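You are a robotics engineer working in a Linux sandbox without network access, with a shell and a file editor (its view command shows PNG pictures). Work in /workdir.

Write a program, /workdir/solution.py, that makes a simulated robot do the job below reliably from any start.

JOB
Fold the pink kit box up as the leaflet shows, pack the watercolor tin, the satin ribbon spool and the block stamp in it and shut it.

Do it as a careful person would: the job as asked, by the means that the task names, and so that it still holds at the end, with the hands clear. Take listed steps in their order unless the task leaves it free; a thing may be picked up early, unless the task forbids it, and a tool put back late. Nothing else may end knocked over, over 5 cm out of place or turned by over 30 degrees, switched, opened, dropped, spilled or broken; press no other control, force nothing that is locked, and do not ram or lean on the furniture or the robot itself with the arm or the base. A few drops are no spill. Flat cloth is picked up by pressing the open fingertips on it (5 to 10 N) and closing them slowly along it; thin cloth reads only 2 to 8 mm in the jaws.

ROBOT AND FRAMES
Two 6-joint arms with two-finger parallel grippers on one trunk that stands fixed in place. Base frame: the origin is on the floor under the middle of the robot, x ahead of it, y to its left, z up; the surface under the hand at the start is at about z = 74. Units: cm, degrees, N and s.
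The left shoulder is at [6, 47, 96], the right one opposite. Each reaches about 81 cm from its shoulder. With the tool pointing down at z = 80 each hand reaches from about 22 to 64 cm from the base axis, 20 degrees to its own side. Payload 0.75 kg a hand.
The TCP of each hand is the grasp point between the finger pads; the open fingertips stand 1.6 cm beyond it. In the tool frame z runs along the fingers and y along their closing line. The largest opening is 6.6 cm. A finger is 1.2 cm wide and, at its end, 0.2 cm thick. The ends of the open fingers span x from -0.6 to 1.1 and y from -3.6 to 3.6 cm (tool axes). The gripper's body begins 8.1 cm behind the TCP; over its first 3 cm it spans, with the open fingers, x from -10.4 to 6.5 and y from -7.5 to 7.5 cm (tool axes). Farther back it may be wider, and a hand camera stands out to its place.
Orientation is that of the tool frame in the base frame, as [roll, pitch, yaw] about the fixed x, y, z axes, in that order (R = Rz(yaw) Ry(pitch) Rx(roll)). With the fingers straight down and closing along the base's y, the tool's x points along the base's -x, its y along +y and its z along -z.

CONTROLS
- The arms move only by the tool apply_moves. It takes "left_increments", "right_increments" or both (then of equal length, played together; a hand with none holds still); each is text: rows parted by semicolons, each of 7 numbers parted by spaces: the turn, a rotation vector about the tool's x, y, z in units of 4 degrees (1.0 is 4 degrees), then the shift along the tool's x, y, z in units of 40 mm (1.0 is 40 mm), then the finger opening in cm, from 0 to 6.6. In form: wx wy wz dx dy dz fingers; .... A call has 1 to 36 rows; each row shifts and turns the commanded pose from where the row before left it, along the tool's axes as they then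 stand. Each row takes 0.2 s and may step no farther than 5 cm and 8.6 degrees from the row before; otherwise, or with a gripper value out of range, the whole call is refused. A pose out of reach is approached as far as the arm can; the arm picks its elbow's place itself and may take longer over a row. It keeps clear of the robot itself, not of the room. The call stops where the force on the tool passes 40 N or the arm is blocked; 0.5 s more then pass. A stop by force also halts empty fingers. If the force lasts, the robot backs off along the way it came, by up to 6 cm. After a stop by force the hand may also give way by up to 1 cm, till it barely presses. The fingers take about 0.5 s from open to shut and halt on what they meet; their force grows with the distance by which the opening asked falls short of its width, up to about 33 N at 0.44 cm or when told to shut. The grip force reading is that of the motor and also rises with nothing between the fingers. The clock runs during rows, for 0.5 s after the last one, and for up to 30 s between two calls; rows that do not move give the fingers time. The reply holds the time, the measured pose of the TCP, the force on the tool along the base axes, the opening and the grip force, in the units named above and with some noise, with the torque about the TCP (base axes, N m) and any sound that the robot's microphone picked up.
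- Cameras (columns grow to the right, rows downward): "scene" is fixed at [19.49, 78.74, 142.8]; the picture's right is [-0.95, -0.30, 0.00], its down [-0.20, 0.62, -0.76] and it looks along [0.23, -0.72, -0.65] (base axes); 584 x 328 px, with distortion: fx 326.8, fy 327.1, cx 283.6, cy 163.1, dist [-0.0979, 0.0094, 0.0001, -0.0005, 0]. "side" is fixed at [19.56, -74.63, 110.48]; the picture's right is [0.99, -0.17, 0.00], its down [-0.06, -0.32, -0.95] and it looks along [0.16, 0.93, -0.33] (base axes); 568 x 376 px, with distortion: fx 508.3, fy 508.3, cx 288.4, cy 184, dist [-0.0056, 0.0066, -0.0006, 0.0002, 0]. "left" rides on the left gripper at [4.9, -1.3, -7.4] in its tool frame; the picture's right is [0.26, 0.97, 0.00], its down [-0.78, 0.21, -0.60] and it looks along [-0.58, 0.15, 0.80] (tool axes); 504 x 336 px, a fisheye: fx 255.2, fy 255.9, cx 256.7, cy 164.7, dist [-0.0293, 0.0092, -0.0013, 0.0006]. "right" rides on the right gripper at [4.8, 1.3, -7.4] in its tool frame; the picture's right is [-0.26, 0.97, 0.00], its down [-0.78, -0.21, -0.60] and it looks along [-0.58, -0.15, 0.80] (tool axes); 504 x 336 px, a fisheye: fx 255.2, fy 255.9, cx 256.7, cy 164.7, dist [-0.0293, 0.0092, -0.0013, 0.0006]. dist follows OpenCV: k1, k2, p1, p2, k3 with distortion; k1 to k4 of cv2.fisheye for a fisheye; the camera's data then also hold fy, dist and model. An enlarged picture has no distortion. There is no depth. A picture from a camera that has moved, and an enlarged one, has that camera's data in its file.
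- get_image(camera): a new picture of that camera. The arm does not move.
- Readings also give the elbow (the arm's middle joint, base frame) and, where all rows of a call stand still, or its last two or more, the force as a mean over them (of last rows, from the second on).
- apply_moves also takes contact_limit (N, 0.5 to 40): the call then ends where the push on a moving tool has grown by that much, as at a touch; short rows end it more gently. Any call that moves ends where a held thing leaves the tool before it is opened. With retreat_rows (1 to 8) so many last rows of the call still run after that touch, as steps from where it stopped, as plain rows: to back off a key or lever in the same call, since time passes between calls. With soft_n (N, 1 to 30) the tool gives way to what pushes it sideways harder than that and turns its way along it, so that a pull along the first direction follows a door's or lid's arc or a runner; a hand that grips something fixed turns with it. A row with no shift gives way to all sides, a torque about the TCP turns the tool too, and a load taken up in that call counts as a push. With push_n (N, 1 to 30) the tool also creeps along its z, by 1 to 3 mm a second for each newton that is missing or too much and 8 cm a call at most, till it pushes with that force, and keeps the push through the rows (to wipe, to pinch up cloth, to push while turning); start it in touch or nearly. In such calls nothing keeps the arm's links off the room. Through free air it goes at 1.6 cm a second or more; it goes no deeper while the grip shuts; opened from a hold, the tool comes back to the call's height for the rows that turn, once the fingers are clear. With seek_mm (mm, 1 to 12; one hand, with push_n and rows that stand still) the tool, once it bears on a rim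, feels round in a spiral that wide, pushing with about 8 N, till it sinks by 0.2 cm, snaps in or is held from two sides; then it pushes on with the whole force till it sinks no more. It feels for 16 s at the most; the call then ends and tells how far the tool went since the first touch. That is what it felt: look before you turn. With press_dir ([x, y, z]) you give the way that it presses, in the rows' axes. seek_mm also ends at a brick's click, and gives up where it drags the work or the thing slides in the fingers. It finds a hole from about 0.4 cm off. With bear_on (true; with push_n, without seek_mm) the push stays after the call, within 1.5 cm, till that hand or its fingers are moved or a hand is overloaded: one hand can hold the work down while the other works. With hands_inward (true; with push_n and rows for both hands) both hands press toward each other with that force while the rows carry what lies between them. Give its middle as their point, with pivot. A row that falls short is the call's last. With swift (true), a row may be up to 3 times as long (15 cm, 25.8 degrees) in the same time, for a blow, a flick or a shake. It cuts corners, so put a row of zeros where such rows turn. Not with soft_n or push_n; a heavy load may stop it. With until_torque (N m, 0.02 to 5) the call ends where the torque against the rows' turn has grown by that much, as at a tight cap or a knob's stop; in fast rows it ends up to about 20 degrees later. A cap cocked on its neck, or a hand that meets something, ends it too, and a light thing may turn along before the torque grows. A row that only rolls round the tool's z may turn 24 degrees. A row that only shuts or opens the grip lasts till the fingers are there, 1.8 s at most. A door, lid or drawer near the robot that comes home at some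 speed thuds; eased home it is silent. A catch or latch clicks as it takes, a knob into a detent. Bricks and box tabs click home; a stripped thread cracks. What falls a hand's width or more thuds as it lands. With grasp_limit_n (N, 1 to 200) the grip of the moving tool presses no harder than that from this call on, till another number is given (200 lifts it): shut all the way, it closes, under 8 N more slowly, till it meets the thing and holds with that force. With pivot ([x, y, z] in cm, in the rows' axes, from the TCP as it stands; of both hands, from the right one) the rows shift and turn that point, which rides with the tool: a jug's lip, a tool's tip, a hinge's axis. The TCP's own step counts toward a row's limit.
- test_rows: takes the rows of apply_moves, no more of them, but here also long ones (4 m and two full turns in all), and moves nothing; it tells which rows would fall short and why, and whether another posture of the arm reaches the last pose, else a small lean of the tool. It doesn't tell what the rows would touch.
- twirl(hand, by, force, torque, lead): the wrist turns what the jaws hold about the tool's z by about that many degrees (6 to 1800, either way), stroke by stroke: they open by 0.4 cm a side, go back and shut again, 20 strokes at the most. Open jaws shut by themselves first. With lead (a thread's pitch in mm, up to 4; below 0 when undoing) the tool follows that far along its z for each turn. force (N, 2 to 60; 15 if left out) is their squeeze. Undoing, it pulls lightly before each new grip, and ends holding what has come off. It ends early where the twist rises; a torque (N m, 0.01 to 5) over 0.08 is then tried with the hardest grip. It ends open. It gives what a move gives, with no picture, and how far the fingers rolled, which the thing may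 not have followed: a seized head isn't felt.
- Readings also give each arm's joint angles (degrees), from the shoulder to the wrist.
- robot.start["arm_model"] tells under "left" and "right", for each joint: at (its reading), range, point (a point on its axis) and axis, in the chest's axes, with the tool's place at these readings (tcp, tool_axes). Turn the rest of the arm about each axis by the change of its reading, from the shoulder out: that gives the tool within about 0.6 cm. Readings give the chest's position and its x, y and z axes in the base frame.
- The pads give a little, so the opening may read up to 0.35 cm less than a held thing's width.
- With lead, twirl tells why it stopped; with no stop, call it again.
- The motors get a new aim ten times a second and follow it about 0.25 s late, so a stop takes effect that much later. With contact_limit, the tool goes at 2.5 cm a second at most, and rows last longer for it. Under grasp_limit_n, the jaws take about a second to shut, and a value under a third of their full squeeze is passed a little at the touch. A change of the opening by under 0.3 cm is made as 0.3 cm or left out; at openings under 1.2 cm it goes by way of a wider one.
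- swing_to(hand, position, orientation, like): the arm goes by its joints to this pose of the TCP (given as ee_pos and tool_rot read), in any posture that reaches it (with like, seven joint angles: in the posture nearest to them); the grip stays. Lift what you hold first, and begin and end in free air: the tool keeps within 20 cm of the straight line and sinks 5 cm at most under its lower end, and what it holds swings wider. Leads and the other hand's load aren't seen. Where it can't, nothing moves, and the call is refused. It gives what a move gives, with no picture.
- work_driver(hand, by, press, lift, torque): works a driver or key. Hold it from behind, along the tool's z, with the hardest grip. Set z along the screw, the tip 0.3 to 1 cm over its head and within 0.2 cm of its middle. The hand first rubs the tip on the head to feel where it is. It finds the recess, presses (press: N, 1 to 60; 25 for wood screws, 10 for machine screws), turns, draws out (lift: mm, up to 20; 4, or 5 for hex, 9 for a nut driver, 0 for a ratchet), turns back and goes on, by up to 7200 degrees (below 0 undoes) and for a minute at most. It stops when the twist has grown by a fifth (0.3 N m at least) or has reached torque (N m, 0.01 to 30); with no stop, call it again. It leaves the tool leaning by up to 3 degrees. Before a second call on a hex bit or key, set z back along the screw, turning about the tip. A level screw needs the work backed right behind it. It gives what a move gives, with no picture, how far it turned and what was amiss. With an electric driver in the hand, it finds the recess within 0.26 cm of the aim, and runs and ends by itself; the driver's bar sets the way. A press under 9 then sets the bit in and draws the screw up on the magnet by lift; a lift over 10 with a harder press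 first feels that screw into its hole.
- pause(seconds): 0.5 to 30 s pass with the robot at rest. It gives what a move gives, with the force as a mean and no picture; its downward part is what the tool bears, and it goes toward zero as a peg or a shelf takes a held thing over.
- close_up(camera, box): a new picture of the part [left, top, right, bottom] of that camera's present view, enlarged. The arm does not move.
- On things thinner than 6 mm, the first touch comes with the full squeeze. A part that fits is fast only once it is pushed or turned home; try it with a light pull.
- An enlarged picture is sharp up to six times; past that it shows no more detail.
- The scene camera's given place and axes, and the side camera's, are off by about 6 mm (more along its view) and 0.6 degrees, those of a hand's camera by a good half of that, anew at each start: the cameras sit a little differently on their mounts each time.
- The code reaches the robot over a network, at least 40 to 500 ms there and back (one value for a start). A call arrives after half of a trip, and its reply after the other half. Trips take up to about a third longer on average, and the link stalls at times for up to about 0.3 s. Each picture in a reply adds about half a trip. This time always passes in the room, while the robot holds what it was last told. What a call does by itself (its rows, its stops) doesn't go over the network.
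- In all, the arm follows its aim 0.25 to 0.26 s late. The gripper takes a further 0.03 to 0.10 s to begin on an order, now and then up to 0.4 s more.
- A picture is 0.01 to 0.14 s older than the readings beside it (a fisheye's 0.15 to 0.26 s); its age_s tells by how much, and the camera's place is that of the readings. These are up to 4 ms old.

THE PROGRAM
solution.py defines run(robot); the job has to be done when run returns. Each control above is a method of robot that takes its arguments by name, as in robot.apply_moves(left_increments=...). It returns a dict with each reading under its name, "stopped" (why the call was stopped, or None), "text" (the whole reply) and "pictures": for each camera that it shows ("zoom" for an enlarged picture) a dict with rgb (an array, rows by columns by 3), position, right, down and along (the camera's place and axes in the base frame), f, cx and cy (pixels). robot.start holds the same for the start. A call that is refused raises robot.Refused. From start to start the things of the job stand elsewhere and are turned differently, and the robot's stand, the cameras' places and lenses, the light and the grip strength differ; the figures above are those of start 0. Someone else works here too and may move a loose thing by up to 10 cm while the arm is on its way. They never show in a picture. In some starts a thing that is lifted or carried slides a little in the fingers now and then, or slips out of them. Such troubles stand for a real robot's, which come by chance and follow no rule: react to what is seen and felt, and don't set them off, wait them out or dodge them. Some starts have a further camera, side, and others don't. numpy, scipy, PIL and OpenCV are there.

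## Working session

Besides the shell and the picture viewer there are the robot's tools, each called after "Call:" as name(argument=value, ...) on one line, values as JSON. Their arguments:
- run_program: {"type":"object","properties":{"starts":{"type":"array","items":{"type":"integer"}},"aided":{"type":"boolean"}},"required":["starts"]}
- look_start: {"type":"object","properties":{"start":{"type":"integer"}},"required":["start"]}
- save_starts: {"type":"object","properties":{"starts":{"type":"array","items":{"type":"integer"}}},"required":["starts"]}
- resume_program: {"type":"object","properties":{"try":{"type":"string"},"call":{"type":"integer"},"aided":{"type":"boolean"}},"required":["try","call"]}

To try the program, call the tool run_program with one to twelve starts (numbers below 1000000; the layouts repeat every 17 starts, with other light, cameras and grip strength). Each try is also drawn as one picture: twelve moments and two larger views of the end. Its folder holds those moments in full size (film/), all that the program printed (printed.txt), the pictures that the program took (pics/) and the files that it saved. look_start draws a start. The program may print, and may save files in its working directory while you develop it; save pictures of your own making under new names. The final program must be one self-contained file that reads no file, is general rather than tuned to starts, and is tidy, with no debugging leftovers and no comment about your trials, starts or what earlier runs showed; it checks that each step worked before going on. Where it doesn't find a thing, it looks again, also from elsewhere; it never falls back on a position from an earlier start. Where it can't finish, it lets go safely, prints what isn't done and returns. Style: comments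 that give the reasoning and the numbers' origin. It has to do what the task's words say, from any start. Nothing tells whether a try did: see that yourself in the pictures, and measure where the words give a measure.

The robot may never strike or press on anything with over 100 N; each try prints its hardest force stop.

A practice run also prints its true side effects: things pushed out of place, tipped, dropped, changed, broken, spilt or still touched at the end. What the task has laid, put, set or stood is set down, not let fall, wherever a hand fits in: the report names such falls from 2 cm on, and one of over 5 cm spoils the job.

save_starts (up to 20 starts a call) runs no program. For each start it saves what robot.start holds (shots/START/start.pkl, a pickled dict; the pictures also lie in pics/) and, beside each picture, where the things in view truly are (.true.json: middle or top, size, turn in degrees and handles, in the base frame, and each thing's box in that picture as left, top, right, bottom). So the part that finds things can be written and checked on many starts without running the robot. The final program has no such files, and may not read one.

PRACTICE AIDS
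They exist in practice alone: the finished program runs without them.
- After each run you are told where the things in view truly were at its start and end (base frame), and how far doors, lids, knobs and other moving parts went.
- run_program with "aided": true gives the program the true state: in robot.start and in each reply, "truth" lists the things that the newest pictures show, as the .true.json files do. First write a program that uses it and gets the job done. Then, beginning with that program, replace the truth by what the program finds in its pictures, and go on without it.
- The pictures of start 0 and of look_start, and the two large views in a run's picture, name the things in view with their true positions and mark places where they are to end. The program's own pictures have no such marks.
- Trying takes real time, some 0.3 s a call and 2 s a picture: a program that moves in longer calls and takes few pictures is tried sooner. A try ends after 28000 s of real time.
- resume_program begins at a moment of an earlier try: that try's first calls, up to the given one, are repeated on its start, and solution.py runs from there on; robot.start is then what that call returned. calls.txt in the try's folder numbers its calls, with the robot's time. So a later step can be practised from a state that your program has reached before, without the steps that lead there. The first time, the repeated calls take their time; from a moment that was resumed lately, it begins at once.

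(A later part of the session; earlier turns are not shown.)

```bash
cd /workdir && cat src/d_track.py src/d_x_things.py src/e_bot.py
```

```text
# ---------------------------------------------------------------- finding the box in pictures

TABLE_Z = 74.0
LOCKED = 0.01       # how well the angle of a fold is known that the tabs hold fast
PINK = 0.085        # a tint halfway between the table's and the box's


def sample(image, px):
    return map_coordinates(image, [px[..., 1], px[..., 0]], order=int(image.dtype != bool), mode="nearest")


def peak(values, offsets):
    """For each row the offset and height of its highest inner value, refined by a parabola."""
    k, i = values[:, 1:-1].argmax(1) + 1, np.arange(len(values))
    a, b, c = values[i, k - 1], values[i, k], values[i, k + 1]
    fine = np.clip(0.5 * (a - c) / np.minimum(a - 2 * b + c, -1e-6), -1, 1)
    return offsets[k] + fine * (offsets[1] - offsets[0]), b


def image_normals(project, pts, along, outward):
    px = project(pts)
    t, o = project(pts + 0.03 * along) - px, project(pts + 0.03 * outward) - px
    n = np.stack([t[:, 1], -t[:, 0]], 1)
    n /= np.maximum(np.linalg.norm(n, axis=1, keepdims=True), 1e-9)
    return px, n * np.where((n * o).sum(1) < 0, -1, 1)[:, None]


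def seat_camera(arm, pic):
    """The camera's error on its mount, from the outline of the open fingers; None if unclear."""
    pts, along, out = [], [], []
    for s in (-1, 1):
        # The fingers' outline as this camera sees it: outer edge, end edge, inner edge (tool frame).
        for a, b, o, n in (((0.87, 3.71, 1.3), (1.33, 4.62, -0.9), Z, 10), ((0.62, 3.307, 1.6), (0.04, 3.307, 1.6), Z, 6),
                           ((-0.29, 3.35, 1.2), (-1.58, 3.7, -2.4), -Y, 12)):
            a, b = vec(*a) * (1, s, 1), vec(*b) * (1, s, 1)
            pts += list(np.linspace(a, b, n))
            along += [unit(b - a)] * n
            out += [o * (1, s, 1)] * n
    pts, along, out = map(np.array, (pts, along, out))
    grey = cv2.GaussianBlur(pic.rgb.astype(np.float32).mean(2), (0, 0), 0.7)
    seat = inv(arm.read) @ pic.pose
    x = np.zeros(6)
    for reach in (30, 25, 15, 8, 4, 3):
        px, n = image_normals(lambda p: pic.project(p, nudged(seat, x)), pts, along, out)
        s = np.arange(-reach - 1, reach + 1.01, 0.5)
        prof = sample(grey, px[:, None] + n[:, None] * s[:, None])
        d, step = peak(prof[:, 4:] - prof[:, :-4], s[2:-2])
        ok, c = step > 15, max(reach / 2, 1.5)

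        def residuals(x):
            e = (((pic.project(pts, nudged(seat, x)) - px) * n).sum(1) - d)[ok] / 0.5
            return np.r_[np.sign(e) * c * np.sqrt(np.log1p((e / c) ** 2)), x / vec(.35, .35, .35, .3, .3, .3)]
        x = least_squares(residuals, x).x
    good = np.sum(np.abs(residuals(x)[:-6]) < 1)
    return nudged(seat, x) @ inv(seat) if good > 0.75 * len(pts) else None


def ancestors(name):
    return [] if name == "floor" else ancestors(PANELS[name].parent) + [name]


MOVED_BY = np.array([[h in ancestors(n) for h in HINGES] for n in PANELS], float)


class View(Picture):
    """A picture with its camera's name, the arm's posture, and what is pink or robot in it."""

    def __init__(self, data, name, arm=None):
        super().__init__(data)
        self.name = name
        if arm:
            self.read, self.basis = arm.read, arm.offset_basis(arm.q)
        self.classify()

    def classify(self):
        rgb = cv2.GaussianBlur(self.rgb.astype(np.float32), (0, 0), 0.7)
        bright = rgb.max(2)
        level = np.percentile(bright, 85)
        # Magenta against green: near 0 for wood, grey and black, and linear in a blur's mix.
        self.pink = (rgb[..., 0] + rgb[..., 2]) / 2 - rgb[..., 1]
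        smooth = cv2.GaussianBlur(rgb, (0, 0), 1.5)
        dark = (bright < 0.3 * level) | ((bright < 0.6 * level) & (np.ptp(smooth, axis=2) < 0.25 * bright))
        self.robot = cv2.dilate(cv2.morphologyEx(dark.astype(np.uint8), cv2.MORPH_OPEN, np.ones((7, 7))), np.ones((5, 5))) > 0
        self.wood = (smooth[..., 1] - smooth[..., 2] > 0.13 * bright) & ~self.robot
        tint = self.pink / (bright + 20)
        self.tint = tint - (np.median(tint[self.wood]) if self.wood.mean() > 0.02 else -0.03)     # the table's is 0

    def plan(self, image, pose, T, lo, hi, step):
        """An image of this view laid on the xy plane of frame T (rows: y), and where that is in sight."""
        gx, gy = np.meshgrid(np.arange(lo[0], hi[0], step), np.arange(lo[1], hi[1], step))
        px = self.project(apply(T, np.stack([gx, gy, 0 * gx], -1)), pose).astype(np.float32)
        return cv2.remap(image, px[..., 0], px[..., 1], cv2.INTER_LINEAR), self.inside(px, 1)


class Edges:
    """The places in a view where, by the model, pink ends: at a cut edge or at a fold's skyline."""

    def __init__(self, view, pose, box, angles):
        self.view, self.pose, self.box, self.frames = view, pose, box, panel_frames(angles)
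        panel, face = EDGE_PANEL, EDGE_FACE
        R = np.array([(box @ self.frames[n])[:3, :3] for n in PANELS])[panel]
        out, normal = np.einsum("nij,nj->ni", R, EDGE_NORMAL), R[:, :, 2]
        W = apply(box, place(self.frames, panel, EDGE_POINT))
        sight = W - pose[:3, 3]
        distance = np.linalg.norm(sight, axis=1)
        sight /= distance[:, None]
        across = np.cross(np.cross(out, normal), sight)
        across /= np.maximum(np.linalg.norm(across, axis=1, keepdims=True), 1e-6)
        # The bare edge of the board isn't pink: where it shows, both its sides are ends of pink.
        bare = (face != 0) & ((out * sight).sum(1) < 0)
        way = np.where(bare[:, None], -face[:, None] * normal, out)
        across *= np.sign((across * way).sum(1))[:, None]
        W += HALF * np.where((face == 0)[:, None], across, face[:, None] * normal)
        px = view.project(W, pose)
        moves = np.stack([view.project(W + 0.02 * a, pose) - px for a in np.eye(3)], 1) / 0.02
        t = np.einsum("nij,ni->nj", moves, np.cross(out, normal))
        n = np.c_[t[:, 1], -t[:, 0]] / np.maximum(np.linalg.norm(t, axis=1, keepdims=True), 1e-9)
        n *= np.sign(np.einsum("nij,ni,nj->n", moves, across, n))[:, None]
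        g = np.einsum("nij,nj->ni", moves, n)       # pixels across the edge for a cm
        width = 2 * HALF * np.abs((g * normal).sum(1)) * bare
        ok = view.inside(px, 4) & ((face * (normal * sight).sum(1) <= 0) | (width > 2))
        i = np.flatnonzero(ok)
        scale = np.linalg.norm(g[i], axis=1)

        def depth(d):
            rays = view.rays(px[i] + n[i] * d[:, None], inv(box) @ pose)
            return first_panel(self.frames, apply(inv(box), pose[:3, 3]), rays)
        inner = depth(-np.maximum(2.5, np.where(face[i] == 0, 0.3, 0.08) * scale))
        outer = depth(np.maximum(2.5, 0.1 * scale))
        ok[i] = np.isfinite(inner) & (inner > distance[i] - 1) & (
            np.isinf(outer) | ((width[i] > 2.5) & (outer > distance[i] - 1)))
        ok &= ~view.robot[tuple(np.clip(px[:, ::-1], 0, (view.h - 1, view.w - 1)).astype(int).T)]
        self.panel, self.W, self.px, self.n, self.g = panel[ok], W[ok], px[ok], n[ok], g[ok]
        self.sd = np.hypot(0.4, 0.03 * np.linalg.norm(self.g, axis=1))

    def find(self, reach):
        """For each place the offset (pixels) of the best end of pink within reach, and if there is one."""
        most = np.ceil(reach.max(initial=3)) + 3
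        s = np.arange(-most, most + 0.01, 0.5)
        q = self.px[:, None] + self.n[:, None] * s[:, None]
        pink, tint, free = (sample(im, q) for im in (self.view.pink, self.view.tint, ~self.view.robot))
        end = (tint[:, :-8] > PINK) & (tint[:, 8:] < 0.7 * tint[:, :-8]) & free[:, 4:-4]
        off = s[4:-4] / reach[:, None]
        drop = pink[:, 2:-6] - pink[:, 6:-2]
        i = np.arange(len(drop))
        k = (drop * end * (np.abs(off) <= 1) * (1 - 0.6 * off ** 2))[:, 1:-1].argmax(1) + 1
        near = np.clip(k[:, None] + np.arange(-2, 3), 0, drop.shape[1] - 1)
        d, height = peak(drop[i[:, None], near], np.arange(-1, 1.1, 0.5))
        return s[4:-4][k] + d, end[i, k] & (np.abs(off[i, k]) <= 1) & (height > 4)

    def match(self, cov):
        """Offsets of the edges found, with their weights and their change with camera, box and folds."""
        def turned(point):
            return np.radians(np.cross(self.W - point, self.g))
        hinges = [(self.box @ self.frames[h], PANELS[h]) for h in HINGES]
        folds = np.array([turned(apply(T, p.hinge)) @ (T[:3, :3] @ p.axis) for T, p in hinges]).T
        J = np.hstack([-self.g, -turned(self.pose[:3, 3]), self.g, turned(self.box[:3, 3]), folds * MOVED_BY[self.panel]])
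        d, found = self.find(np.clip(2.5 * np.sqrt(np.einsum("ij,jk,ik->i", J, cov, J)) + 3 * self.sd + 1, 0, 45))
        self.met = found & (np.abs(d) < 3 * self.sd)
        return J[found], d[found], self.sd[found] ** -2


def box_frame(b):
    return frame(from_rotvec((b[3], b[4], 0)) @ rot(Z, b[5]), b[:3])


class Tracker:
    """One Kalman filter over the arms' offsets, the fixed cameras' errors, the box and its folds."""

    def __init__(self, arms):
        self.arms = arms
        parts = [("left", Arm.OFFSET_SD), ("right", Arm.OFFSET_SD), ("scene", [0.7] * 3 + [0.5] * 3),
                 ("side", [0.7] * 3 + [0.5] * 3), ("box", [2, 2, 0.03, 0.02, 0.02, 4]), ("folds", [0.1] * len(HINGES))]
        self.at, n = {}, 0
        for name, sd in parts:
            self.at[name] = slice(n, n + len(sd))
            n += len(sd)
        self.x = np.zeros(n)
        self.x[self.at["box"].start + 2] = TABLE_Z + HALF
        self.cov = np.diag(np.concatenate([sd for _, sd in parts]) ** 2)
        self.panel, self.met = np.zeros(0, int), np.zeros(0, bool)      # the last fit's edge places

    def copy(self):
        other = copy.copy(self)
        other.x, other.cov = self.x.copy(), self.cov.copy()
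        return other

    @property
    def box(self):
        return box_frame(self.x[self.at["box"]])

    @property
    def angles(self):
        return dict(zip(HINGES, self.x[self.at["folds"]]))

    def reset(self, i, value, sd):
        self.cov[i, :] = self.cov[:, i] = 0
        self.x[i], self.cov[i, i] = value, sd ** 2

    def expect_fold(self, name, angle, sd):
        self.reset(self.at["folds"].start + HINGES.index(name), angle, sd)

    def loosen(self, cm=0.8, deg=2.5):
        """Between two looks the box may have slid, and its bent creases may have crept."""
        i = np.r_[self.at["box"].start + np.array([0, 1, 5]), self.at["folds"]]
        creeps = (np.abs(self.x[i[3:]]) > 3) & (self.cov[i[3:], i[3:]] > (2 * LOCKED) ** 2)
        self.cov[i, i] += np.r_[cm, cm, deg, 1.0 * creeps] ** 2

    def corners(self):
        frames = panel_frames(self.angles)
        return np.vstack([apply(self.box @ frames[n], np.c_[p.outline, 0 * p.outline[:, 0]]) for n, p in PANELS.items()])

    def camera(self, view):
        """A view's true pose, how it changes with the state, and what no model explains (sd)."""
        H, at = np.zeros((6, len(self.x))), self.at[view.name]
        if view.name in self.arms:
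            tool = nudged(view.read, view.basis @ self.x[at])
            pose = tool @ self.arms[view.name].mount @ inv(view.read) @ view.pose
            H[:, at] = carried(pose[:3, 3] - tool[:3, 3]) @ view.basis
            return pose, H, [0.05] * 3 + [0.12] * 3
        H[:, at] = np.eye(6)
        return nudged(view.pose, self.x[at]), H, [0.01] * 6

    def place_box(self, pose, cm, deg):
        i = self.at["box"].start
        for k, value, sd in ((0, pose[0, 3], cm), (1, pose[1, 3], cm), (5, yaw_of(pose), deg)):
            self.reset(i + k, value, sd)

    def fitted(self, views, rounds=6):
        """A copy whose model edges are fitted to these views."""
        poses, H, sd = zip(*[self.camera(view) for view in views])
        rest, n = np.eye(len(self.x))[self.at["box"].start:], 6 * len(views)
        H = np.vstack([*H, rest])
        S = H @ self.cov @ H.T + np.diag(np.concatenate([*sd, np.zeros(len(rest))]) ** 2)
        z0 = np.r_[np.zeros(n), rest @ self.x]
        z, Si, C = z0.copy(), np.linalg.inv(S), S
        picks = [np.eye(len(z))[np.r_[i:i + 6, n:len(z)]] for i in range(0, n, 6)]      # each view's unknowns
        for k in range(rounds):
            wide = S * 0.25 ** k        # the search narrows as the fit settles
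            box, angles = box_frame(z[n:n + 6]), dict(zip(HINGES, z[n + 6:]))
            edges = [Edges(view, nudged(pose, P[:6] @ z), box, angles) for view, pose, P in zip(views, poses, picks)]
            J, d, w = zip(*[e.match(P @ (wide + 0.1 * C) @ P.T) for e, P in zip(edges, picks)])
            J, d, w = np.vstack([j @ P for j, P in zip(J, picks)]), np.concatenate(d), np.concatenate(w)
            scale, step = 1 + 0.15 * ((J @ wide) * J).sum(1) * w, np.zeros(len(z))
            for _ in range(4):
                # Cauchy weights; neighbours share their errors, so each counts as a quarter.
                rw = w / (1 + (d - J @ step) ** 2 * w / (2 * scale)) * 0.25
                C = np.linalg.inv(Si + (J.T * rw) @ J)
                step = C @ ((J.T * rw) @ d - Si @ (z - z0))
            z += step
        new, K = self.copy(), self.cov @ H.T @ Si
        new.x += K @ (z - z0)
        new.cov -= K @ (S - C) @ K.T
        new.panel, new.met = np.concatenate([e.panel for e in edges]), np.concatenate([e.met for e in edges])
        return new

    def share(self, fold=None):
        """How many of the edge places in sight the fit has met: of all, or of those that a fold moves."""
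        met = self.met if fold is None else self.met[MOVED_BY[self.panel, HINGES.index(fold)] > 0]
        return met.sum() / max(len(met), 40 if fold is None else 8)

    def score(self):
        return self.met.sum() - 0.7 * (~self.met).sum()

    def search(self, view, near=None):
        """Where on the table the box's outline covers most pink and has least around it: pose, score."""
        pose, step, lo = self.camera(view)[0], 0.5, vec(-15, -55)
        plane = frame(p=(0, 0, TABLE_Z + 2 * HALF))
        tint = np.clip(view.tint / PINK - 1, -1, 1) * ~view.robot
        tint, seen = view.plan(tint.astype(np.float32), pose, plane, lo, (105, 95), step)
        tint, best = tint * seen, (None, 0)
        frames = panel_frames(self.angles)
        at = self.box[:3, 3] if near else vec(42, 15, TABLE_Z)
        for yaw in yaw_of(self.box) + np.arange(-near, near + 1, 2) if near else np.arange(-180, 180, 4):
            shape = np.zeros((160, 160), np.uint8)
            for n, p in PANELS.items():
                rays = apply(flat_pose(*at, yaw) @ frames[n], np.c_[p.outline, 0 * p.outline[:, 0]]) - pose[:3, 3]
                cast = pose[:3, 3] + rays * (plane[2, 3] - pose[2, 3]) / np.minimum(rays[:, 2:], -1)
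                cv2.fillPoly(shape, [np.round(((cast - at)[:, :2] / step + 80) * 8).astype(np.int32)], 1, shift=3)
            template = 2.0 * shape - cv2.dilate(shape, np.ones((13, 13)))
            fit = cv2.matchTemplate(tint, template.astype(np.float32), cv2.TM_CCORR) / np.abs(template).sum()
            _, score, _, corner = cv2.minMaxLoc(fit)
            if score > best[1]:
                best = flat_pose(*lo + (vec(*corner) + 80) * step, TABLE_Z + HALF, yaw), score
        return best


# ---------------------------------------------------------------- finding the things to pack

TIN, SPOOL, STAMP = "watercolor tin", "satin ribbon spool", "block stamp"
SIZE = {TIN: (10.0, 4.5, 1.6), SPOOL: (5.2, 5.2, 1.6), STAMP: (5.5, 3.6, 1.7)}
# The stamp has the table's colour, so it is known by the shade round its top and by its lettering:
# ink from 0 to 9, in cells of 1.5 mm.
LETTERING = (" 22 43 211 25     12            ",
             " 44 2612362351    35   2 1 1 1  ",
             " 442 5355945784   53  564525564 ",
             " 578263635 6754   61 3545655854 ",
             " 77565344628351  173346626735311",
             " 21 31112423 2    442142 22 3311")


def top_print(name, step):
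    """The look of a thing's top, with step cm to a pixel (rows: its y)."""
    w, h = (2 * int((size / 2 + (0.5 if name == STAMP else -0.2)) / step) + 1 for size in SIZE[name][:2])
    x, y = np.meshgrid((np.arange(3 * w) - 1.5 * w + 0.5) * step / 3, (np.arange(3 * h) - 1.5 * h + 0.5) * step / 3)
    im = np.empty((*x.shape, 3), np.float32)
    if name == TIN:
        im[:] = 220, 205, 180
        im[(np.abs(x) < 4.05) & (np.abs(y - 1.07) < 0.38)] = 135, 125, 105
        paints = (170, 32, 25), (215, 105, 30), (222, 185, 40), (55, 130, 55), (35, 130, 130), (55, 80, 165)
        for i, paint in enumerate(paints):
            im[np.hypot(x - 1.45 * (i - 2.5), y + 0.9) < 0.6] = paint
    elif name == SPOOL:
        im[:] = 150, 120, 140
        for radius, colour in ((2.6, (115, 65, 145)), (1.72, (225, 215, 200)), (0.9, (180, 170, 160))):
            im[np.hypot(x, y) < radius] = colour
    else:
        ink = np.array([[float(c) for c in row.replace(" ", "0")] for row in LETTERING])
        im[:] = 200 - 10 * map_coordinates(ink, [2.5 - y / 0.15, 15.5 + x / 0.15], order=1)[..., None]
        im[(np.abs(x) > SIZE[name][0] / 2) | (np.abs(y) > SIZE[name][1] / 2)] = 160
    return cv2.resize(im, (w, h), interpolation=cv2.INTER_AREA)


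def match_print(name, view, pose, centre, radius, yaws, step):
    """The best matches of a thing's print within radius of centre, a point on its top: (score, pose)."""
    def telling(im):        # the stamp's print is faint beside the hand's shadow, which a high pass takes out
        if name != STAMP:
            return im
        return im[..., 1] / (cv2.GaussianBlur(im[..., 1], (0, 0), 0.45 / step, borderType=cv2.BORDER_REPLICATE) + 5) - 1
    blur = max(0.6 * step, 0.1)
    template = telling(cv2.GaussianBlur(top_print(name, step), (0, 0), blur / step))
    h, w = template.shape[:2]
    half = (int((radius + 1) / step + np.hypot(h, w) / 2) + 0.5) * step
    px_size = np.linalg.norm(centre - pose[:3, 3]) / view.f[0]
    layers = np.dstack([cv2.GaussianBlur(view.rgb.astype(np.float32), (0, 0), max(0.8 * blur / px_size, 0.3)),
                        np.where(view.robot, np.nan, view.tint)]).astype(np.float32)
    plan, seen = view.plan(layers, pose, frame(p=centre), (step / 2 - half,) * 2, (half, half), step)
    marks = np.dstack([plan[..., 1], plan[..., 1] ** 2, np.nan_to_num(plan[..., 3]), seen & np.isfinite(plan[..., 3])])
    layers, mid, matches = (telling(plan[..., :3]), marks), (len(plan) - 1) / 2, []
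    for yaw in yaws:
        turn = cv2.getRotationMatrix2D((mid, mid), float(yaw), 1)
        image, marks = (cv2.warpAffine(np.float32(layer), turn, plan.shape[:2]) for layer in layers)
        fit = cv2.matchTemplate(image, template, cv2.TM_CCOEFF_NORMED)
        mean, square, tint, seen = np.moveaxis(cv2.blur(marks, (w, h))[h // 2:-(h // 2), w // 2:-(w // 2)], 2, 0)
        contrast = np.sqrt(np.maximum(square - mean ** 2, 0)) / (mean + 1)
        # A match takes no heed of contrast or mean colour, so wood grain and slots are ruled out by these.
        fit *= (seen > 0.9) & {TIN: contrast > 0.06, STAMP: (contrast > 0.03) & (tint < 0.13),
                               SPOOL: (contrast > 0.12) & (tint > 0.04)}[name]
        for row, column in np.argwhere((fit > 0.35) & (fit == cv2.dilate(fit, np.ones((h, h))))):
            shift = rot(Z, yaw) @ vec(column + w // 2 - mid, row + h // 2 - mid, 0) * step
            if np.linalg.norm(shift) < radius + 0.5:
                matches.append((fit[row, column], flat_pose(*centre + shift - SIZE[name][2] * Z, yaw)))
    return sorted(matches, key=lambda m: -m[0])


def find_thing(name, view, pose, foot, radius):
    """The places within radius of foot where a view may show a thing, best first: (score, pose)."""
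    up, tried, found = SIZE[name][2] * Z, [], []
    for _, rough in match_print(name, view, pose, foot + up, radius, [0] if name == SPOOL else range(0, 360, 10), 0.2):
        if len(tried) < 8 and all(cm > 1.5 or deg > 25 for cm, deg in (gap_between(rough, T) for T in tried)):
            tried.append(rough)
            yaws = [0] if name == SPOOL else yaw_of(rough) + np.arange(-9, 9.1, 1.5)
            found += match_print(name, view, pose, rough[:3, 3] + up, 0.3, yaws, 0.07)[:1]
    return sorted(found, key=lambda m: -m[0])


# ---------------------------------------------------------------- moving

class Path:
    """Rows for one hand, 0.2 s apart: true poses, openings, and the load that the tool exerts."""

    def __init__(self, arm):
        self.arm, self.rows = arm, []
        self.pose, self.gap, self.load = arm.wish, arm.gap, arm.load

    def to(self, pose, speed=14.0, spin=35.0, push=None, at=TIP, gap=None, rows=1):
        """The tool's point `at` goes straight (cm/s, degrees/s), and ends pushing with `push` (N)."""
        a, b = (np.r_[apply(T, at), lean_and_twist(T[:3, :3])] for T in (self.pose, pose))
        n = max(int(max(np.linalg.norm((b - a)[:3]) / speed, np.linalg.norm((b - a)[3:]) / spin) / 0.2) + 1, rows)
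        load = np.zeros(6) if push is None else np.r_[push, np.cross(pose[:3, :3] @ at, push)]
        gap = self.gap if gap is None else gap
        for s in np.arange(1, n + 1) / n:
            x = a + s * (b - a)         # never through a twist of 180 degrees, where the wrist ends
            T = frame(from_rotvec(x[3:6]) @ rot(Z, x[6]) @ DOWN, x[:3]) @ frame(p=-at)
            self.rows.append((T, self.gap + s * (gap - self.gap), self.load + s * (load - self.load)))
        self.pose, self.gap, self.load = pose, gap, load
        return self

    def through(self, poses, speed=4.0, spin=30.0):
        for pose in poses:
            self.to(pose, speed, spin)
        return self

    def over(self, pose, height, gap=None):
        """Up to that height of the fingertips, across, and down to pose."""
        def raised(T):
            return self.arm.in_reach(shifted(T, max(TABLE_Z + height - apply(T, TIP)[2], 0) * Z))
        return self.to(raised(self.pose)).to(raised(pose), gap=gap).to(pose, 10)

    def by(self, shift, speed=10.0):
        return self.to(shifted(self.pose, shift), speed)

    def grip(self, gap, rows=0):
        self.gap = gap
        return self.wait(rows)

    def wait(self, rows):
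        self.rows += [(self.pose, self.gap, self.load)] * rows
        return self


def tool(point, z, y, finger=0.0):
    """Tool pose with the fingers along z, closing as nearly along y as can be, and their end at point.
    finger is the place along the closing line of the fingertip that is meant (0: their middle)."""
    z = unit(z)
    y = unit(y - z * np.dot(y, z))
    R = np.column_stack([np.cross(y, z), y, z])
    return frame(R, point - R @ (TIP + finger * Y))


def hand(point, z, y, finger=0.0):
    """As tool(), but where the 0.96 cm long end edge slants, its lower corner has the point's height."""
    T = tool(point, z, y, finger)
    return shifted(T, 0.48 * abs(T[2, 0]) * Z)


def leaning(deg, toward):
    """The fingers' direction when the hand leans from the upright toward that level direction."""
    return -np.cos(np.radians(deg)) * Z - np.sin(np.radians(deg)) * unit(toward)


def cis(deg):
    return np.cos(np.radians(deg)), np.sin(np.radians(deg))


class Bot:
    def __init__(self, robot):
        self.robot = robot
        self.arms = {side: Arm(robot.start, side) for side in ("left", "right")}
        self.left, self.right = self.arms["left"], self.arms["right"]
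        self.track = Tracker(self.arms)
        self.heard = ""
        self.first = {name: View(data, name, self.arms.get(name)) for name, data in robot.start["pictures"].items()}

    def call(self, name, **arguments):
        reply = getattr(self.robot, name)(**arguments)
        self.heard += "".join(re.findall("heard:.*", reply["text"]))
        if "left_ee_pos" in reply:
            for arm in self.arms.values():
                arm.update(reply)
        return reply

    def play(self, *paths, free=True, carrying=False, **options):
        """Runs the paths together. free: the hands end in free air, so that their lag can be learnt."""
        count = max(len(p.rows) for p in paths)
        rows = {p.arm: p.wait(count - len(p.rows)).rows for p in paths}
        for arm in rows:
            if not arm.touching:
                arm.q_wish = arm.q
        while count:
            part = math.ceil(count / math.ceil(count / 36))
            plans = {arm: copy.copy(arm) for arm in rows}       # a row out of reach must leave the arms as they are
            text = {a.side + "_increments": ";".join(plans[a].row(*row) for row in rows[a][:part]) for a in rows}
            for arm, plan in plans.items():
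                vars(arm).update(vars(plan))
            reply = self.call("apply_moves", **text, **options)
            short = re.search(".*out of reach.*", reply["text"])
            why = short.group() if short else reply["stopped"]
            if why:
                for arm in self.arms.values():
                    arm.restart()
                row = re.search(r"row (\d+)", why)
                lost = row and "left the tool" in why
                if carrying or not lost:        # card that gives way in the fingers ends a call too
                    for p in paths:
                        p.arm.give_up()
                    raise (Slipped if lost else Trouble)("a move was stopped: " + why)
                part = max(min(int(row.group(1)), count - 3), 0)
                for arm in self.arms.values():
                    if all(p.arm is not arm for p in paths):
                        rows[arm] = [None] * part + self.press_anew(arm).wait(count).rows
                    arm.q_wish, arm.lead = arm.q, np.zeros(6)
            count, rows = count - part, {arm: rest[part:] for arm, rest in rows.items()}
        for p in paths:
            p.arm.touching = not free
            if free:
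                p.arm.learn_lag()
        return reply

    def press_anew(self, arm):
        """A stop takes the load off both hands; a holding one puts it on again from where it is."""
        push = arm.load[:3]
        arm.give_up()
        return Path(arm).to(arm.wish, push=push, rows=3)

    def settle(self, arm, pose=None, within=0.08, tries=4):
        """Small moves through free air until the fingertips are where they are wished."""
        pose = arm.wish if pose is None else pose
        for _ in range(tries):
            if np.linalg.norm(apply(arm.true(), TIP) - apply(pose, TIP)) < within:
                break
            self.play(Path(arm).to(pose).wait(1))

    def picture(self, name):
        return View(self.call("get_image", camera=name)["pictures"][name], name, self.arms.get(name))

    def zoom(self, name, points):
        """An enlarged picture of a fixed camera that holds these points."""
        full = self.first[name]
        px = full.project(points)
        lo = np.clip(px.min(0) - 4, 0, (full.w - 20, full.h - 20))
        box = [float(v) for v in (*lo, *np.clip(px.max(0) + 4, lo + 19, (full.w, full.h)))]
        return View(self.call("close_up", camera=name, box=box)["pictures"]["zoom"], name)
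```

```bash
cd /workdir && cat src/e_see.py src/g_pack.py
```

```text
# ---------------------------------------------------------------- looking

SURE = 0.66         # a thing's print scores over 0.7 from close by; wood, box and leaflet under 0.6
MAP_LO, MAP_HI = (15, -60), (85, 40)


def footprint(name, pose):
    """Points round a thing's foot."""
    ring = np.array([(*cis(a), 0) for a in range(0, 360, 15)])
    if name != SPOOL:
        ring /= np.abs(ring).max(1, keepdims=True)
    return apply(pose, ring * SIZE[name] / 2)


def distance_to(name, pose, points):
    """The level distance of each point from a thing."""
    half = vec(*SIZE[name][:2]) / 2
    r = half[0] if name == SPOOL else 0
    return np.linalg.norm(np.maximum(np.abs(apply(inv(pose), points)[..., :2]) - half + r, 0), axis=-1) - r


class Watcher(Bot):
    def __init__(self, robot):
        super().__init__(robot)
        self.fixed = [name for name in self.first if name not in self.arms]
        self.things = {}
        self.table = np.zeros(np.subtract(MAP_HI, MAP_LO)[::-1])      # votes for table top, a cm a cell

    def adopt(self, track):
        self.track = track
        for side, arm in self.arms.items():
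            arm.offsets = track.x[track.at[side]].copy()

    def find_box(self, views, near=None):
        """The best fit that starts from where any one view shows the box's outline."""
        fits = [self.track.fitted(views)] if near else []
        for pose, score in (self.track.search(view, near) for view in views):
            if score > 0.35 and all(gap_between(pose, f.box)[0] > 1.5 for f in fits):
                guess = self.track.copy()
                guess.place_box(pose, 1.5, 3)
                fits.append(guess.fitted(views))
        return max(fits, key=Tracker.score, default=self.track)

    def see(self, *arms, **doubts):
        """Measures box and folds with the fixed cameras and these hands'. doubts names folds that
        may not have come out as expected, each with the range in which it may be."""
        around = np.vstack([self.track.corners() + d for d in (3 * X, -3 * X, 3 * Y, -3 * Y, 4 * Z)])
        views = [self.zoom(name, around) for name in self.fixed] + [self.picture(arm.side) for arm in arms]
        self.track.loosen()
        best = self.track.fitted(views)
        if best.share() < 0.7:
            views += [self.picture(name) for name in self.fixed]
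            best = self.find_box(views, near=40)
        prior = self.track.copy()
        for name, (lo, hi) in doubts.items():
            for angle in np.arange(lo, hi + 1, 14):
                guess = prior.copy()
                guess.place_box(best.box, 0.8, 2.5)
                guess.expect_fold(name, angle, 6)
                guess = guess.fitted(views)
                if guess.score() > best.score() + 4:
                    best = guess
            prior.expect_fold(name, best.angles[name], 5)
        self.seen(views, best)
        if best.share() < 0.5:
            raise Trouble("the box cannot be made out")
        self.adopt(best)
        return views

    def box_distance(self, point):
        """How far a point is beside or before the tray."""
        u, v, _ = apply(inv(self.track.box), point)
        return np.hypot(max(abs(u) - SIDE_U, 0), max(-WALL_V - v, 0))

    def walled_in(self, point):
        return self.track.angles["front"] > 45 and self.box_distance(point) == 0

    def look_at(self, arm, point, height=9.0, swing=0.0):
        """Brings a hand's camera to look at a point from the shoulder's side, or swing degrees round."""
        way, _ = arm.way_to(point)
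        for short, more in product((1 if self.walled_in(point) else 7, 14, 21, 28), (0, 30, -30, 60, -60)):
            sight = rot(Z, swing + more) @ way
            poses = [hand(point + height * Z - short * sight - height * np.tan(np.radians(lean)) * way,
                          leaning(lean, -way), np.cross(Z, sight)) for lean in (0, 10, 20, 30)]
            pose = min(poses, key=arm.strain)
            if arm.strain(pose) < np.inf and pose[0, 3] > 26:      # the arms' platform ends at x = 17
                self.play(Path(arm).over(pose, height + 2, gap=OPEN).wait(1))
                return True
        return False

    def rest(self, *arms):
        """Hands go up to their own sides, where their cameras still see the box."""
        paths = []
        for arm in arms:
            s = 1 if arm is self.left else -1
            pose = hand(vec(33, 3 + 26 * s, TABLE_Z + 19), leaning(10, s * Y), vec(s, 0.5, 0))
            if gap_between(arm.wish, pose)[0] > 1:
                paths.append(Path(arm).over(pose, 19, gap=OPEN).wait(1))
        if paths:
            self.play(*paths)

    def withdraw(self):
        """Both hands let go of what they touch, back away along their fingers and go to rest.
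        A holding hand goes last, since sprung card may cling to the other one's fingers."""
        def hold_on(arm):
            self.play(self.press_anew(arm), free=False)

        def back_away(arm):
            arm.give_up()
            p = Path(arm).grip(min(arm.opening + 1.5, OPEN), 3)
            self.play(p.to(arm.in_reach(p.pose @ frame(p=-7 * Z)), 6), grasp_limit_n=200)
        first, last = sorted(self.arms.values(), key=lambda arm: np.linalg.norm(arm.load))
        self.went_well(hold_on, last)
        self.went_well(back_away, first)
        self.went_well(back_away, last)
        for arm in sorted(self.arms.values(), key=lambda arm: -arm.wish[2, 3]):
            if not self.went_well(self.rest, arm):
                self.went_well(self.swing_home, arm)

    def went_well(self, action, *arguments):
        try:
            action(*arguments)
        except (Trouble, self.robot.Refused) as why:
            print("Trouble:", why)
            return False
        return True

    def swing_home(self, arm):
        """Where no straight way leads out of a posture, the arm goes back to its first one."""
        start = self.robot.start
        self.call("swing_to", hand=arm.side, position=start[arm.side + "_ee_pos"],
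                  orientation=start[arm.side + "_tool_rot"], like=start[arm.side + "_joint angles"])
        arm.restart()
        arm.give_up()

    def nearer(self, point):
        """The hand that is to deal with a point; the other one makes room. A raised lid bars the left one."""
        arm = self.right if self.right.way_to(point)[1] < 73 or self.track.angles["back"] > 15 else self.left
        self.rest(self.left if arm is self.right else self.right)
        return arm

    def map_table(self, view):
        votes = np.where(view.wood | (view.tint > PINK), 1, -1) * ~view.robot
        votes, seen = view.plan(votes.astype(np.float32), self.track.camera(view)[0], frame(p=TABLE_Z * Z), MAP_LO, MAP_HI, 1)
        self.table += votes * seen

    def on_table(self, points):
        return np.mean(sample(self.table, points[:, :2] - MAP_LO) > 0) > 0.9

    def candidates(self, name, views, foot, radius):
        """Where the views may show a thing, best first, but not on another: (score, pose)."""
        found = [m for view in views for m in find_thing(name, view, self.track.camera(view)[0], foot, radius)]
        others = [(n, T) for n, T in self.things.items() if n != name]
        found = [m for m in found if min(arm.way_to(m[1][:3, 3])[1] for arm in self.arms.values()) < 78]
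        return sorted((m for m in found if all(distance_to(n, T, m[1][:3, 3]) > 0.3 for n, T in others)), key=lambda m: -m[0])

    def spot(self, name, arm, foot):
        """Takes a thing's pose from a hand's picture, if that shows it near foot."""
        found = self.candidates(name, [self.picture(arm.side)], foot, 12)
        self.spotted(name, found)
        known = found and name in self.things and gap_between(found[0][1], self.things[name])[0] < 1.5
        if not found or found[0][0] < SURE - 0.1 * known:
            return False
        self.things[name] = found[0][1]
        return True

    def confirm(self, name, foot):
        """Looks at a place from close by, and anew if the thing shows beside it."""
        for _ in range(3):
            arm = self.nearer(foot)
            if not (self.look_at(arm, foot) and self.spot(name, arm, foot)):
                break
            foot, before = self.things[name][:3, 3], foot
            if np.linalg.norm(foot - before) < 4:
                return True
        self.things.pop(name, None)
        return False

    def survey(self, names):
        """Finds those things whose place is unknown: from high up and with the fixed cameras, then each from close by."""
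        def missing():
            return [name for name in names if name not in self.things]
        middle = vec(48, -12, TABLE_Z)
        area = middle + np.array([(x, y, 0) for x in (-24, 24) for y in (-28, 28)])
        for swing in (0, -35, 35):
            if not missing():
                break
            self.rest(self.left)
            views = []
            for x, y in ((42, -8), (60, -4), (60, -26), (42, -28)):
                if self.look_at(self.right, vec(x, y, TABLE_Z), 19, swing):
                    views.append(self.picture("right"))
                    self.map_table(views[-1])
            views += [self.zoom(name, area) for name in self.fixed] + [self.picture("left")]
            for name in missing():
                tried = []
                for score, pose in self.candidates(name, views, middle, 34):
                    if len(tried) < 4 and score > SURE - 0.1 and all(gap_between(pose, T)[0] > 6 for T in tried):
                        tried.append(pose)
                        if self.confirm(name, pose[:3, 3]):
                            break
        if missing():
            raise Trouble("the %s is not to be found" % " and the ".join(missing()))

    def locate(self, name):
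        if name in self.things:
            self.confirm(name, self.things[name][:3, 3])
        self.survey([name])

    def seen(self, views, best):
        pass

    def spotted(self, name, found):
        pass


# ---------------------------------------------------------------- packing

# Places on the box's floor (u, v), with the long sides along v.
# They leave room for the fingers' backs beside each thing, and for wings and flap along the walls.
PACKED = {SPOOL: (2.8, 3.5), STAMP: (3.0, -2.7), TIN: (-2.75, 0.2)}


def grips(name):
    """Ways to hold a thing: lean, the way it leans, width in the jaws, tool pose in the thing's frame."""
    length, width, _ = SIZE[name]
    for turn in range(0, 360, {TIN: 180, SPOOL: 20, STAMP: 90}[name]):
        way, across = rot(Z, turn)[:, :2].T
        for lean in (0, 8, 20, 30, 40):
            for s in (-1, 1):
                end = 0.25 * Z - 0.7 * np.tan(np.radians(lean)) * way       # the pads' middle is on the thing's
                yield lean, turn, length if turn % 180 == 90 else width, hand(end, leaning(lean, way), s * across)


def in_the_way(name, pose, boxes, spare=0.0):
    """Whether a thing lies where the blank, or a finger beside it, passes at any of these poses."""
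    u, v, _ = np.vstack([apply(inv(box), footprint(name, pose)) for box in boxes]).T
    u = np.abs(u) - spare
    return np.any((v < 36) & (v + spare > -np.select([u < 3.5, u < 10, u < 17.5], [25.5, 22.3, 16], -36)))


class Packer(Folder):
    def __init__(self, robot):
        super().__init__(robot)
        self.packed = set()

    def room(self, name, points):
        """How far these points stay from the other things."""
        return min([distance_to(n, T, points).min() for n, T in self.things.items() if n != name], default=9)

    def inside(self, name):
        u, v, _ = apply(inv(self.track.box), footprint(name, self.things[name])).T
        return np.abs(u).max() < SIDE_U + 0.3 and np.abs(v).max() < WALL_V + 0.3

    def best_move(self, arm, name, goals, most_lean=40):
        """The easiest grip that can take a thing and set it on one of goals(turn), a list with the
        best first: (grip, width, goal), or None."""
        options = []
        for lean, turn, width, grip in grips(name):
            start = self.things[name] @ grip
            if lean <= most_lean and (most_lean > 8 or width == SIZE[name][1]):
                room = self.room(name, apply(start, [TIP + s * (width / 2 + 0.9) * Y for s in (-1, 1)]))
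                cost = arm.strain(start) + lean / 15 + 3 * max(2 - room, 0) + width / 4
                if cost < np.inf and room > 0.9:
                    options.append((cost, turn, grip, width))
        moves = []
        for cost, turn, grip, width in sorted(options, key=lambda o: o[0])[:20]:
            for rank, goal in enumerate(goals(turn)[:25]):
                total = cost + arm.strain(goal @ grip) + rank / 10
                if total < np.inf:
                    moves.append((total, grip, width, goal))
                    break
        return min(moves, key=lambda m: m[0])[1:] if moves else None

    def check_grip(self, arm, width):
        if abs(arm.opening - width + 0.1) > 0.45:
            raise Slipped("the fingers hold nothing of that width")

    def move_thing(self, arm, name, grip, width, goal):
        """Picks a thing up and sets it down at goal. It travels low, and rises only to pass a wall.
        Nothing is done if a last look from above finds it gone from its place. Tells whether the
        fingers still held it when it touched down."""
        before = self.things[name]
        self.play(Path(arm).over(before @ grip @ frame(p=(2, 0, -7)), 10, gap=OPEN).wait(1))
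        if not self.spot(name, arm, before[:3, 3]) or gap_between(before, self.things[name])[0] > 1.5:
            return False
        start, end, placed = self.things[name] @ grip, goal @ grip, False
        self.play(Path(arm).to(shifted(start, 2.2 * Z), 8, gap=min(width + 1.8, OPEN)).wait(1))
        self.settle(arm)
        self.play(Path(arm).to(start, 4).wait(1), free=False)
        try:
            self.play(Path(arm).grip(0, 7), free=False, grasp_limit_n=18)
            self.check_grip(arm, width)
            p = Path(arm).by(2.4 * Z, 6)
            way = np.linspace(0, 1, 30)[:, None] * (start - end)[:3, 3]
            if self.walled_in(goal[:3, 3]):
                for d in [d for d in way if self.box_distance(end[:3, 3] + d) > SIZE[name][0] / 2 + 2.5][:1]:
                    p.to(shifted(end, d * (1, 1, 0) + 2.4 * Z), 14, 45)
                self.play(p.wait(1), carrying=True)
                self.check_grip(arm, width)
                in_box = inv(self.track.box) @ goal
                self.see()
                goal = self.track.box @ in_box
                end = goal @ grip
                p = Path(arm).by(5.2 * Z, 14).to(shifted(end, 7.4 * Z), 16, 42).wait(1)
            self.play(p.to(shifted(end, 2.4 * Z), 14, 45).wait(1), carrying=True)
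            self.play(Path(arm).to(shifted(end, 0.5 * Z), 5).to(shifted(end, -0.05 * Z), 2).wait(1), free=False, carrying=True)
            self.check_grip(arm, width)
            self.things[name], placed = goal, True
        except Slipped:
            self.things[name] = arm.true() @ inv(grip)
            self.things[name][2, 3] = TABLE_Z
        except Trouble as why:
            print("The %s is put back: %s" % (name, why))
            self.play(Path(arm).over(shifted(start, 0.5 * Z), 8).to(start, 2).wait(1), free=False)
        self.play(Path(arm).grip(width + 0.6, 4).by(9 * Z, 8), grasp_limit_n=200)
        return placed

    def draw_near(self, arm, name):
        """Shut fingertips press on a thing's top and draw it toward the shoulder, by the freest way.
        They press behind its middle, as far as they reach, lest friction tip it over its leading edge."""
        pose = self.things[name]
        top = pose[:3, 3] + SIZE[name][2] * Z
        way, far = arm.way_to(top)
        shifts = [rot(Z, a) @ -way * np.clip(far - 54, 4, 13) for a in (0, -15, 15, -30, 30, -45, 45)]

        def freedom(shift):
            swept = np.vstack([footprint(name, shifted(pose, s * shift)) for s in (0.3, 0.6, 1)])
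            return min(self.room(name, swept), min(map(self.box_distance, swept)), 2.5)
        shift = max(shifts, key=freedom)
        for behind in (1.3, 0.8, 0.3, -0.3):
            start, end = (self.pressing(arm, *[point - behind * unit(shift)] * 2) for point in (top, top + shift))
            if start is not None and end is not None:
                break
        else:
            raise Trouble("the %s is out of reach" % name)
        self.play(Path(arm).over(shifted(start, 2 * Z), 10, gap=0).wait(1))
        self.settle(arm, shifted(start, 0.5 * Z))
        p = Path(arm).to(start, 1.5).to(start, push=-5 * Z, rows=3)
        p.to(end, 5, push=2 * unit(shift) - 5 * Z).wait(1)
        self.play(p.to(p.pose, rows=2).by(8 * Z))
        self.things[name] = shifted(pose, shift)

    def free_places(self, name, xs, ys, fits):
        """Poses on the table that fit, with finger room all round; the nearest to the grid's middle first."""
        places = []
        for pose in (flat_pose(x, y, TABLE_Z, yaw) for x in xs for y in ys for yaw in range(0, 360, 30)):
            points = footprint(name, pose)
            room = self.room(name, points)
            if room > 2.5 and fits(pose) and self.on_table(points + 0.6 * (points - pose[:3, 3])):
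                places.append((np.hypot(pose[0, 3] - np.mean(xs), pose[1, 3] - ys[0]) - 2 * min(room, 4.5), pose))
        return [pose for _, pose in sorted(places, key=lambda place: place[0])]

    def clear_way(self, boxes):
        """Things in the blank's way are set aside on the right, from where they are packed later.
        Those that only the left hand can take, it first sets down between the hands."""
        def far(pose):
            return self.right.way_to(pose[:3, 3])[1]

        def misplaced(name):
            return in_the_way(name, self.things[name], boxes) or far(self.things[name]) > 71
        self.survey(SIZE)
        for _ in range(12):
            name = min(filter(misplaced, SIZE), key=lambda n: far(self.things[n]), default=None)
            if name is None:
                return
            self.locate(name)
            if not misplaced(name):
                continue
            aside = self.free_places(name, range(32, 60, 3), range(-24, -42, -2),
                                     lambda T: 33 < far(T) < 55 and not in_the_way(name, T, boxes, 1.5))
            between = self.free_places(name, range(35, 45, 3), range(2, -12, -2), lambda T: far(T) < 56)
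            for arm, other, places in ((self.right, self.left, aside), (self.left, self.right, between)):
                def facing(turn):       # the places at which this grip leans toward the shoulder
                    return [T for T in places if np.dot(rot(Z, yaw_of(T) + turn)[:, 0], arm.way_to(T[:3, 3])[0]) < -0.9]
                move = self.best_move(arm, name, facing)
                if move:
                    self.rest(other)
                    self.move_thing(arm, name, *move)
                    self.locate(name)
                    break
            else:
                self.draw_near(self.nearer(self.things[name][:3, 3]), name)
        raise Trouble("no room can be made for folding")

    def pack(self, name):
        def places(turn):
            return [self.track.box @ flat_pose(*PACKED[name], HALF, -90 - turn)]
        for _ in range(8):
            self.locate(name)
            if self.inside(name):
                return
            move = self.best_move(self.right, name, places, most_lean=8)
            if not move:
                self.draw_near(self.right, name)
            elif self.move_thing(self.right, name, *move):
                # Walls and shade may hide it now, so the touch counts unless it is seen elsewhere.
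                foot = self.things[name][:3, 3]
                self.look_at(self.right, foot)
                self.spot(name, self.right, foot)
                if self.inside(name):
                    self.packed.add(name)
                    return
        raise Trouble("the %s does not get into the box" % name)
```

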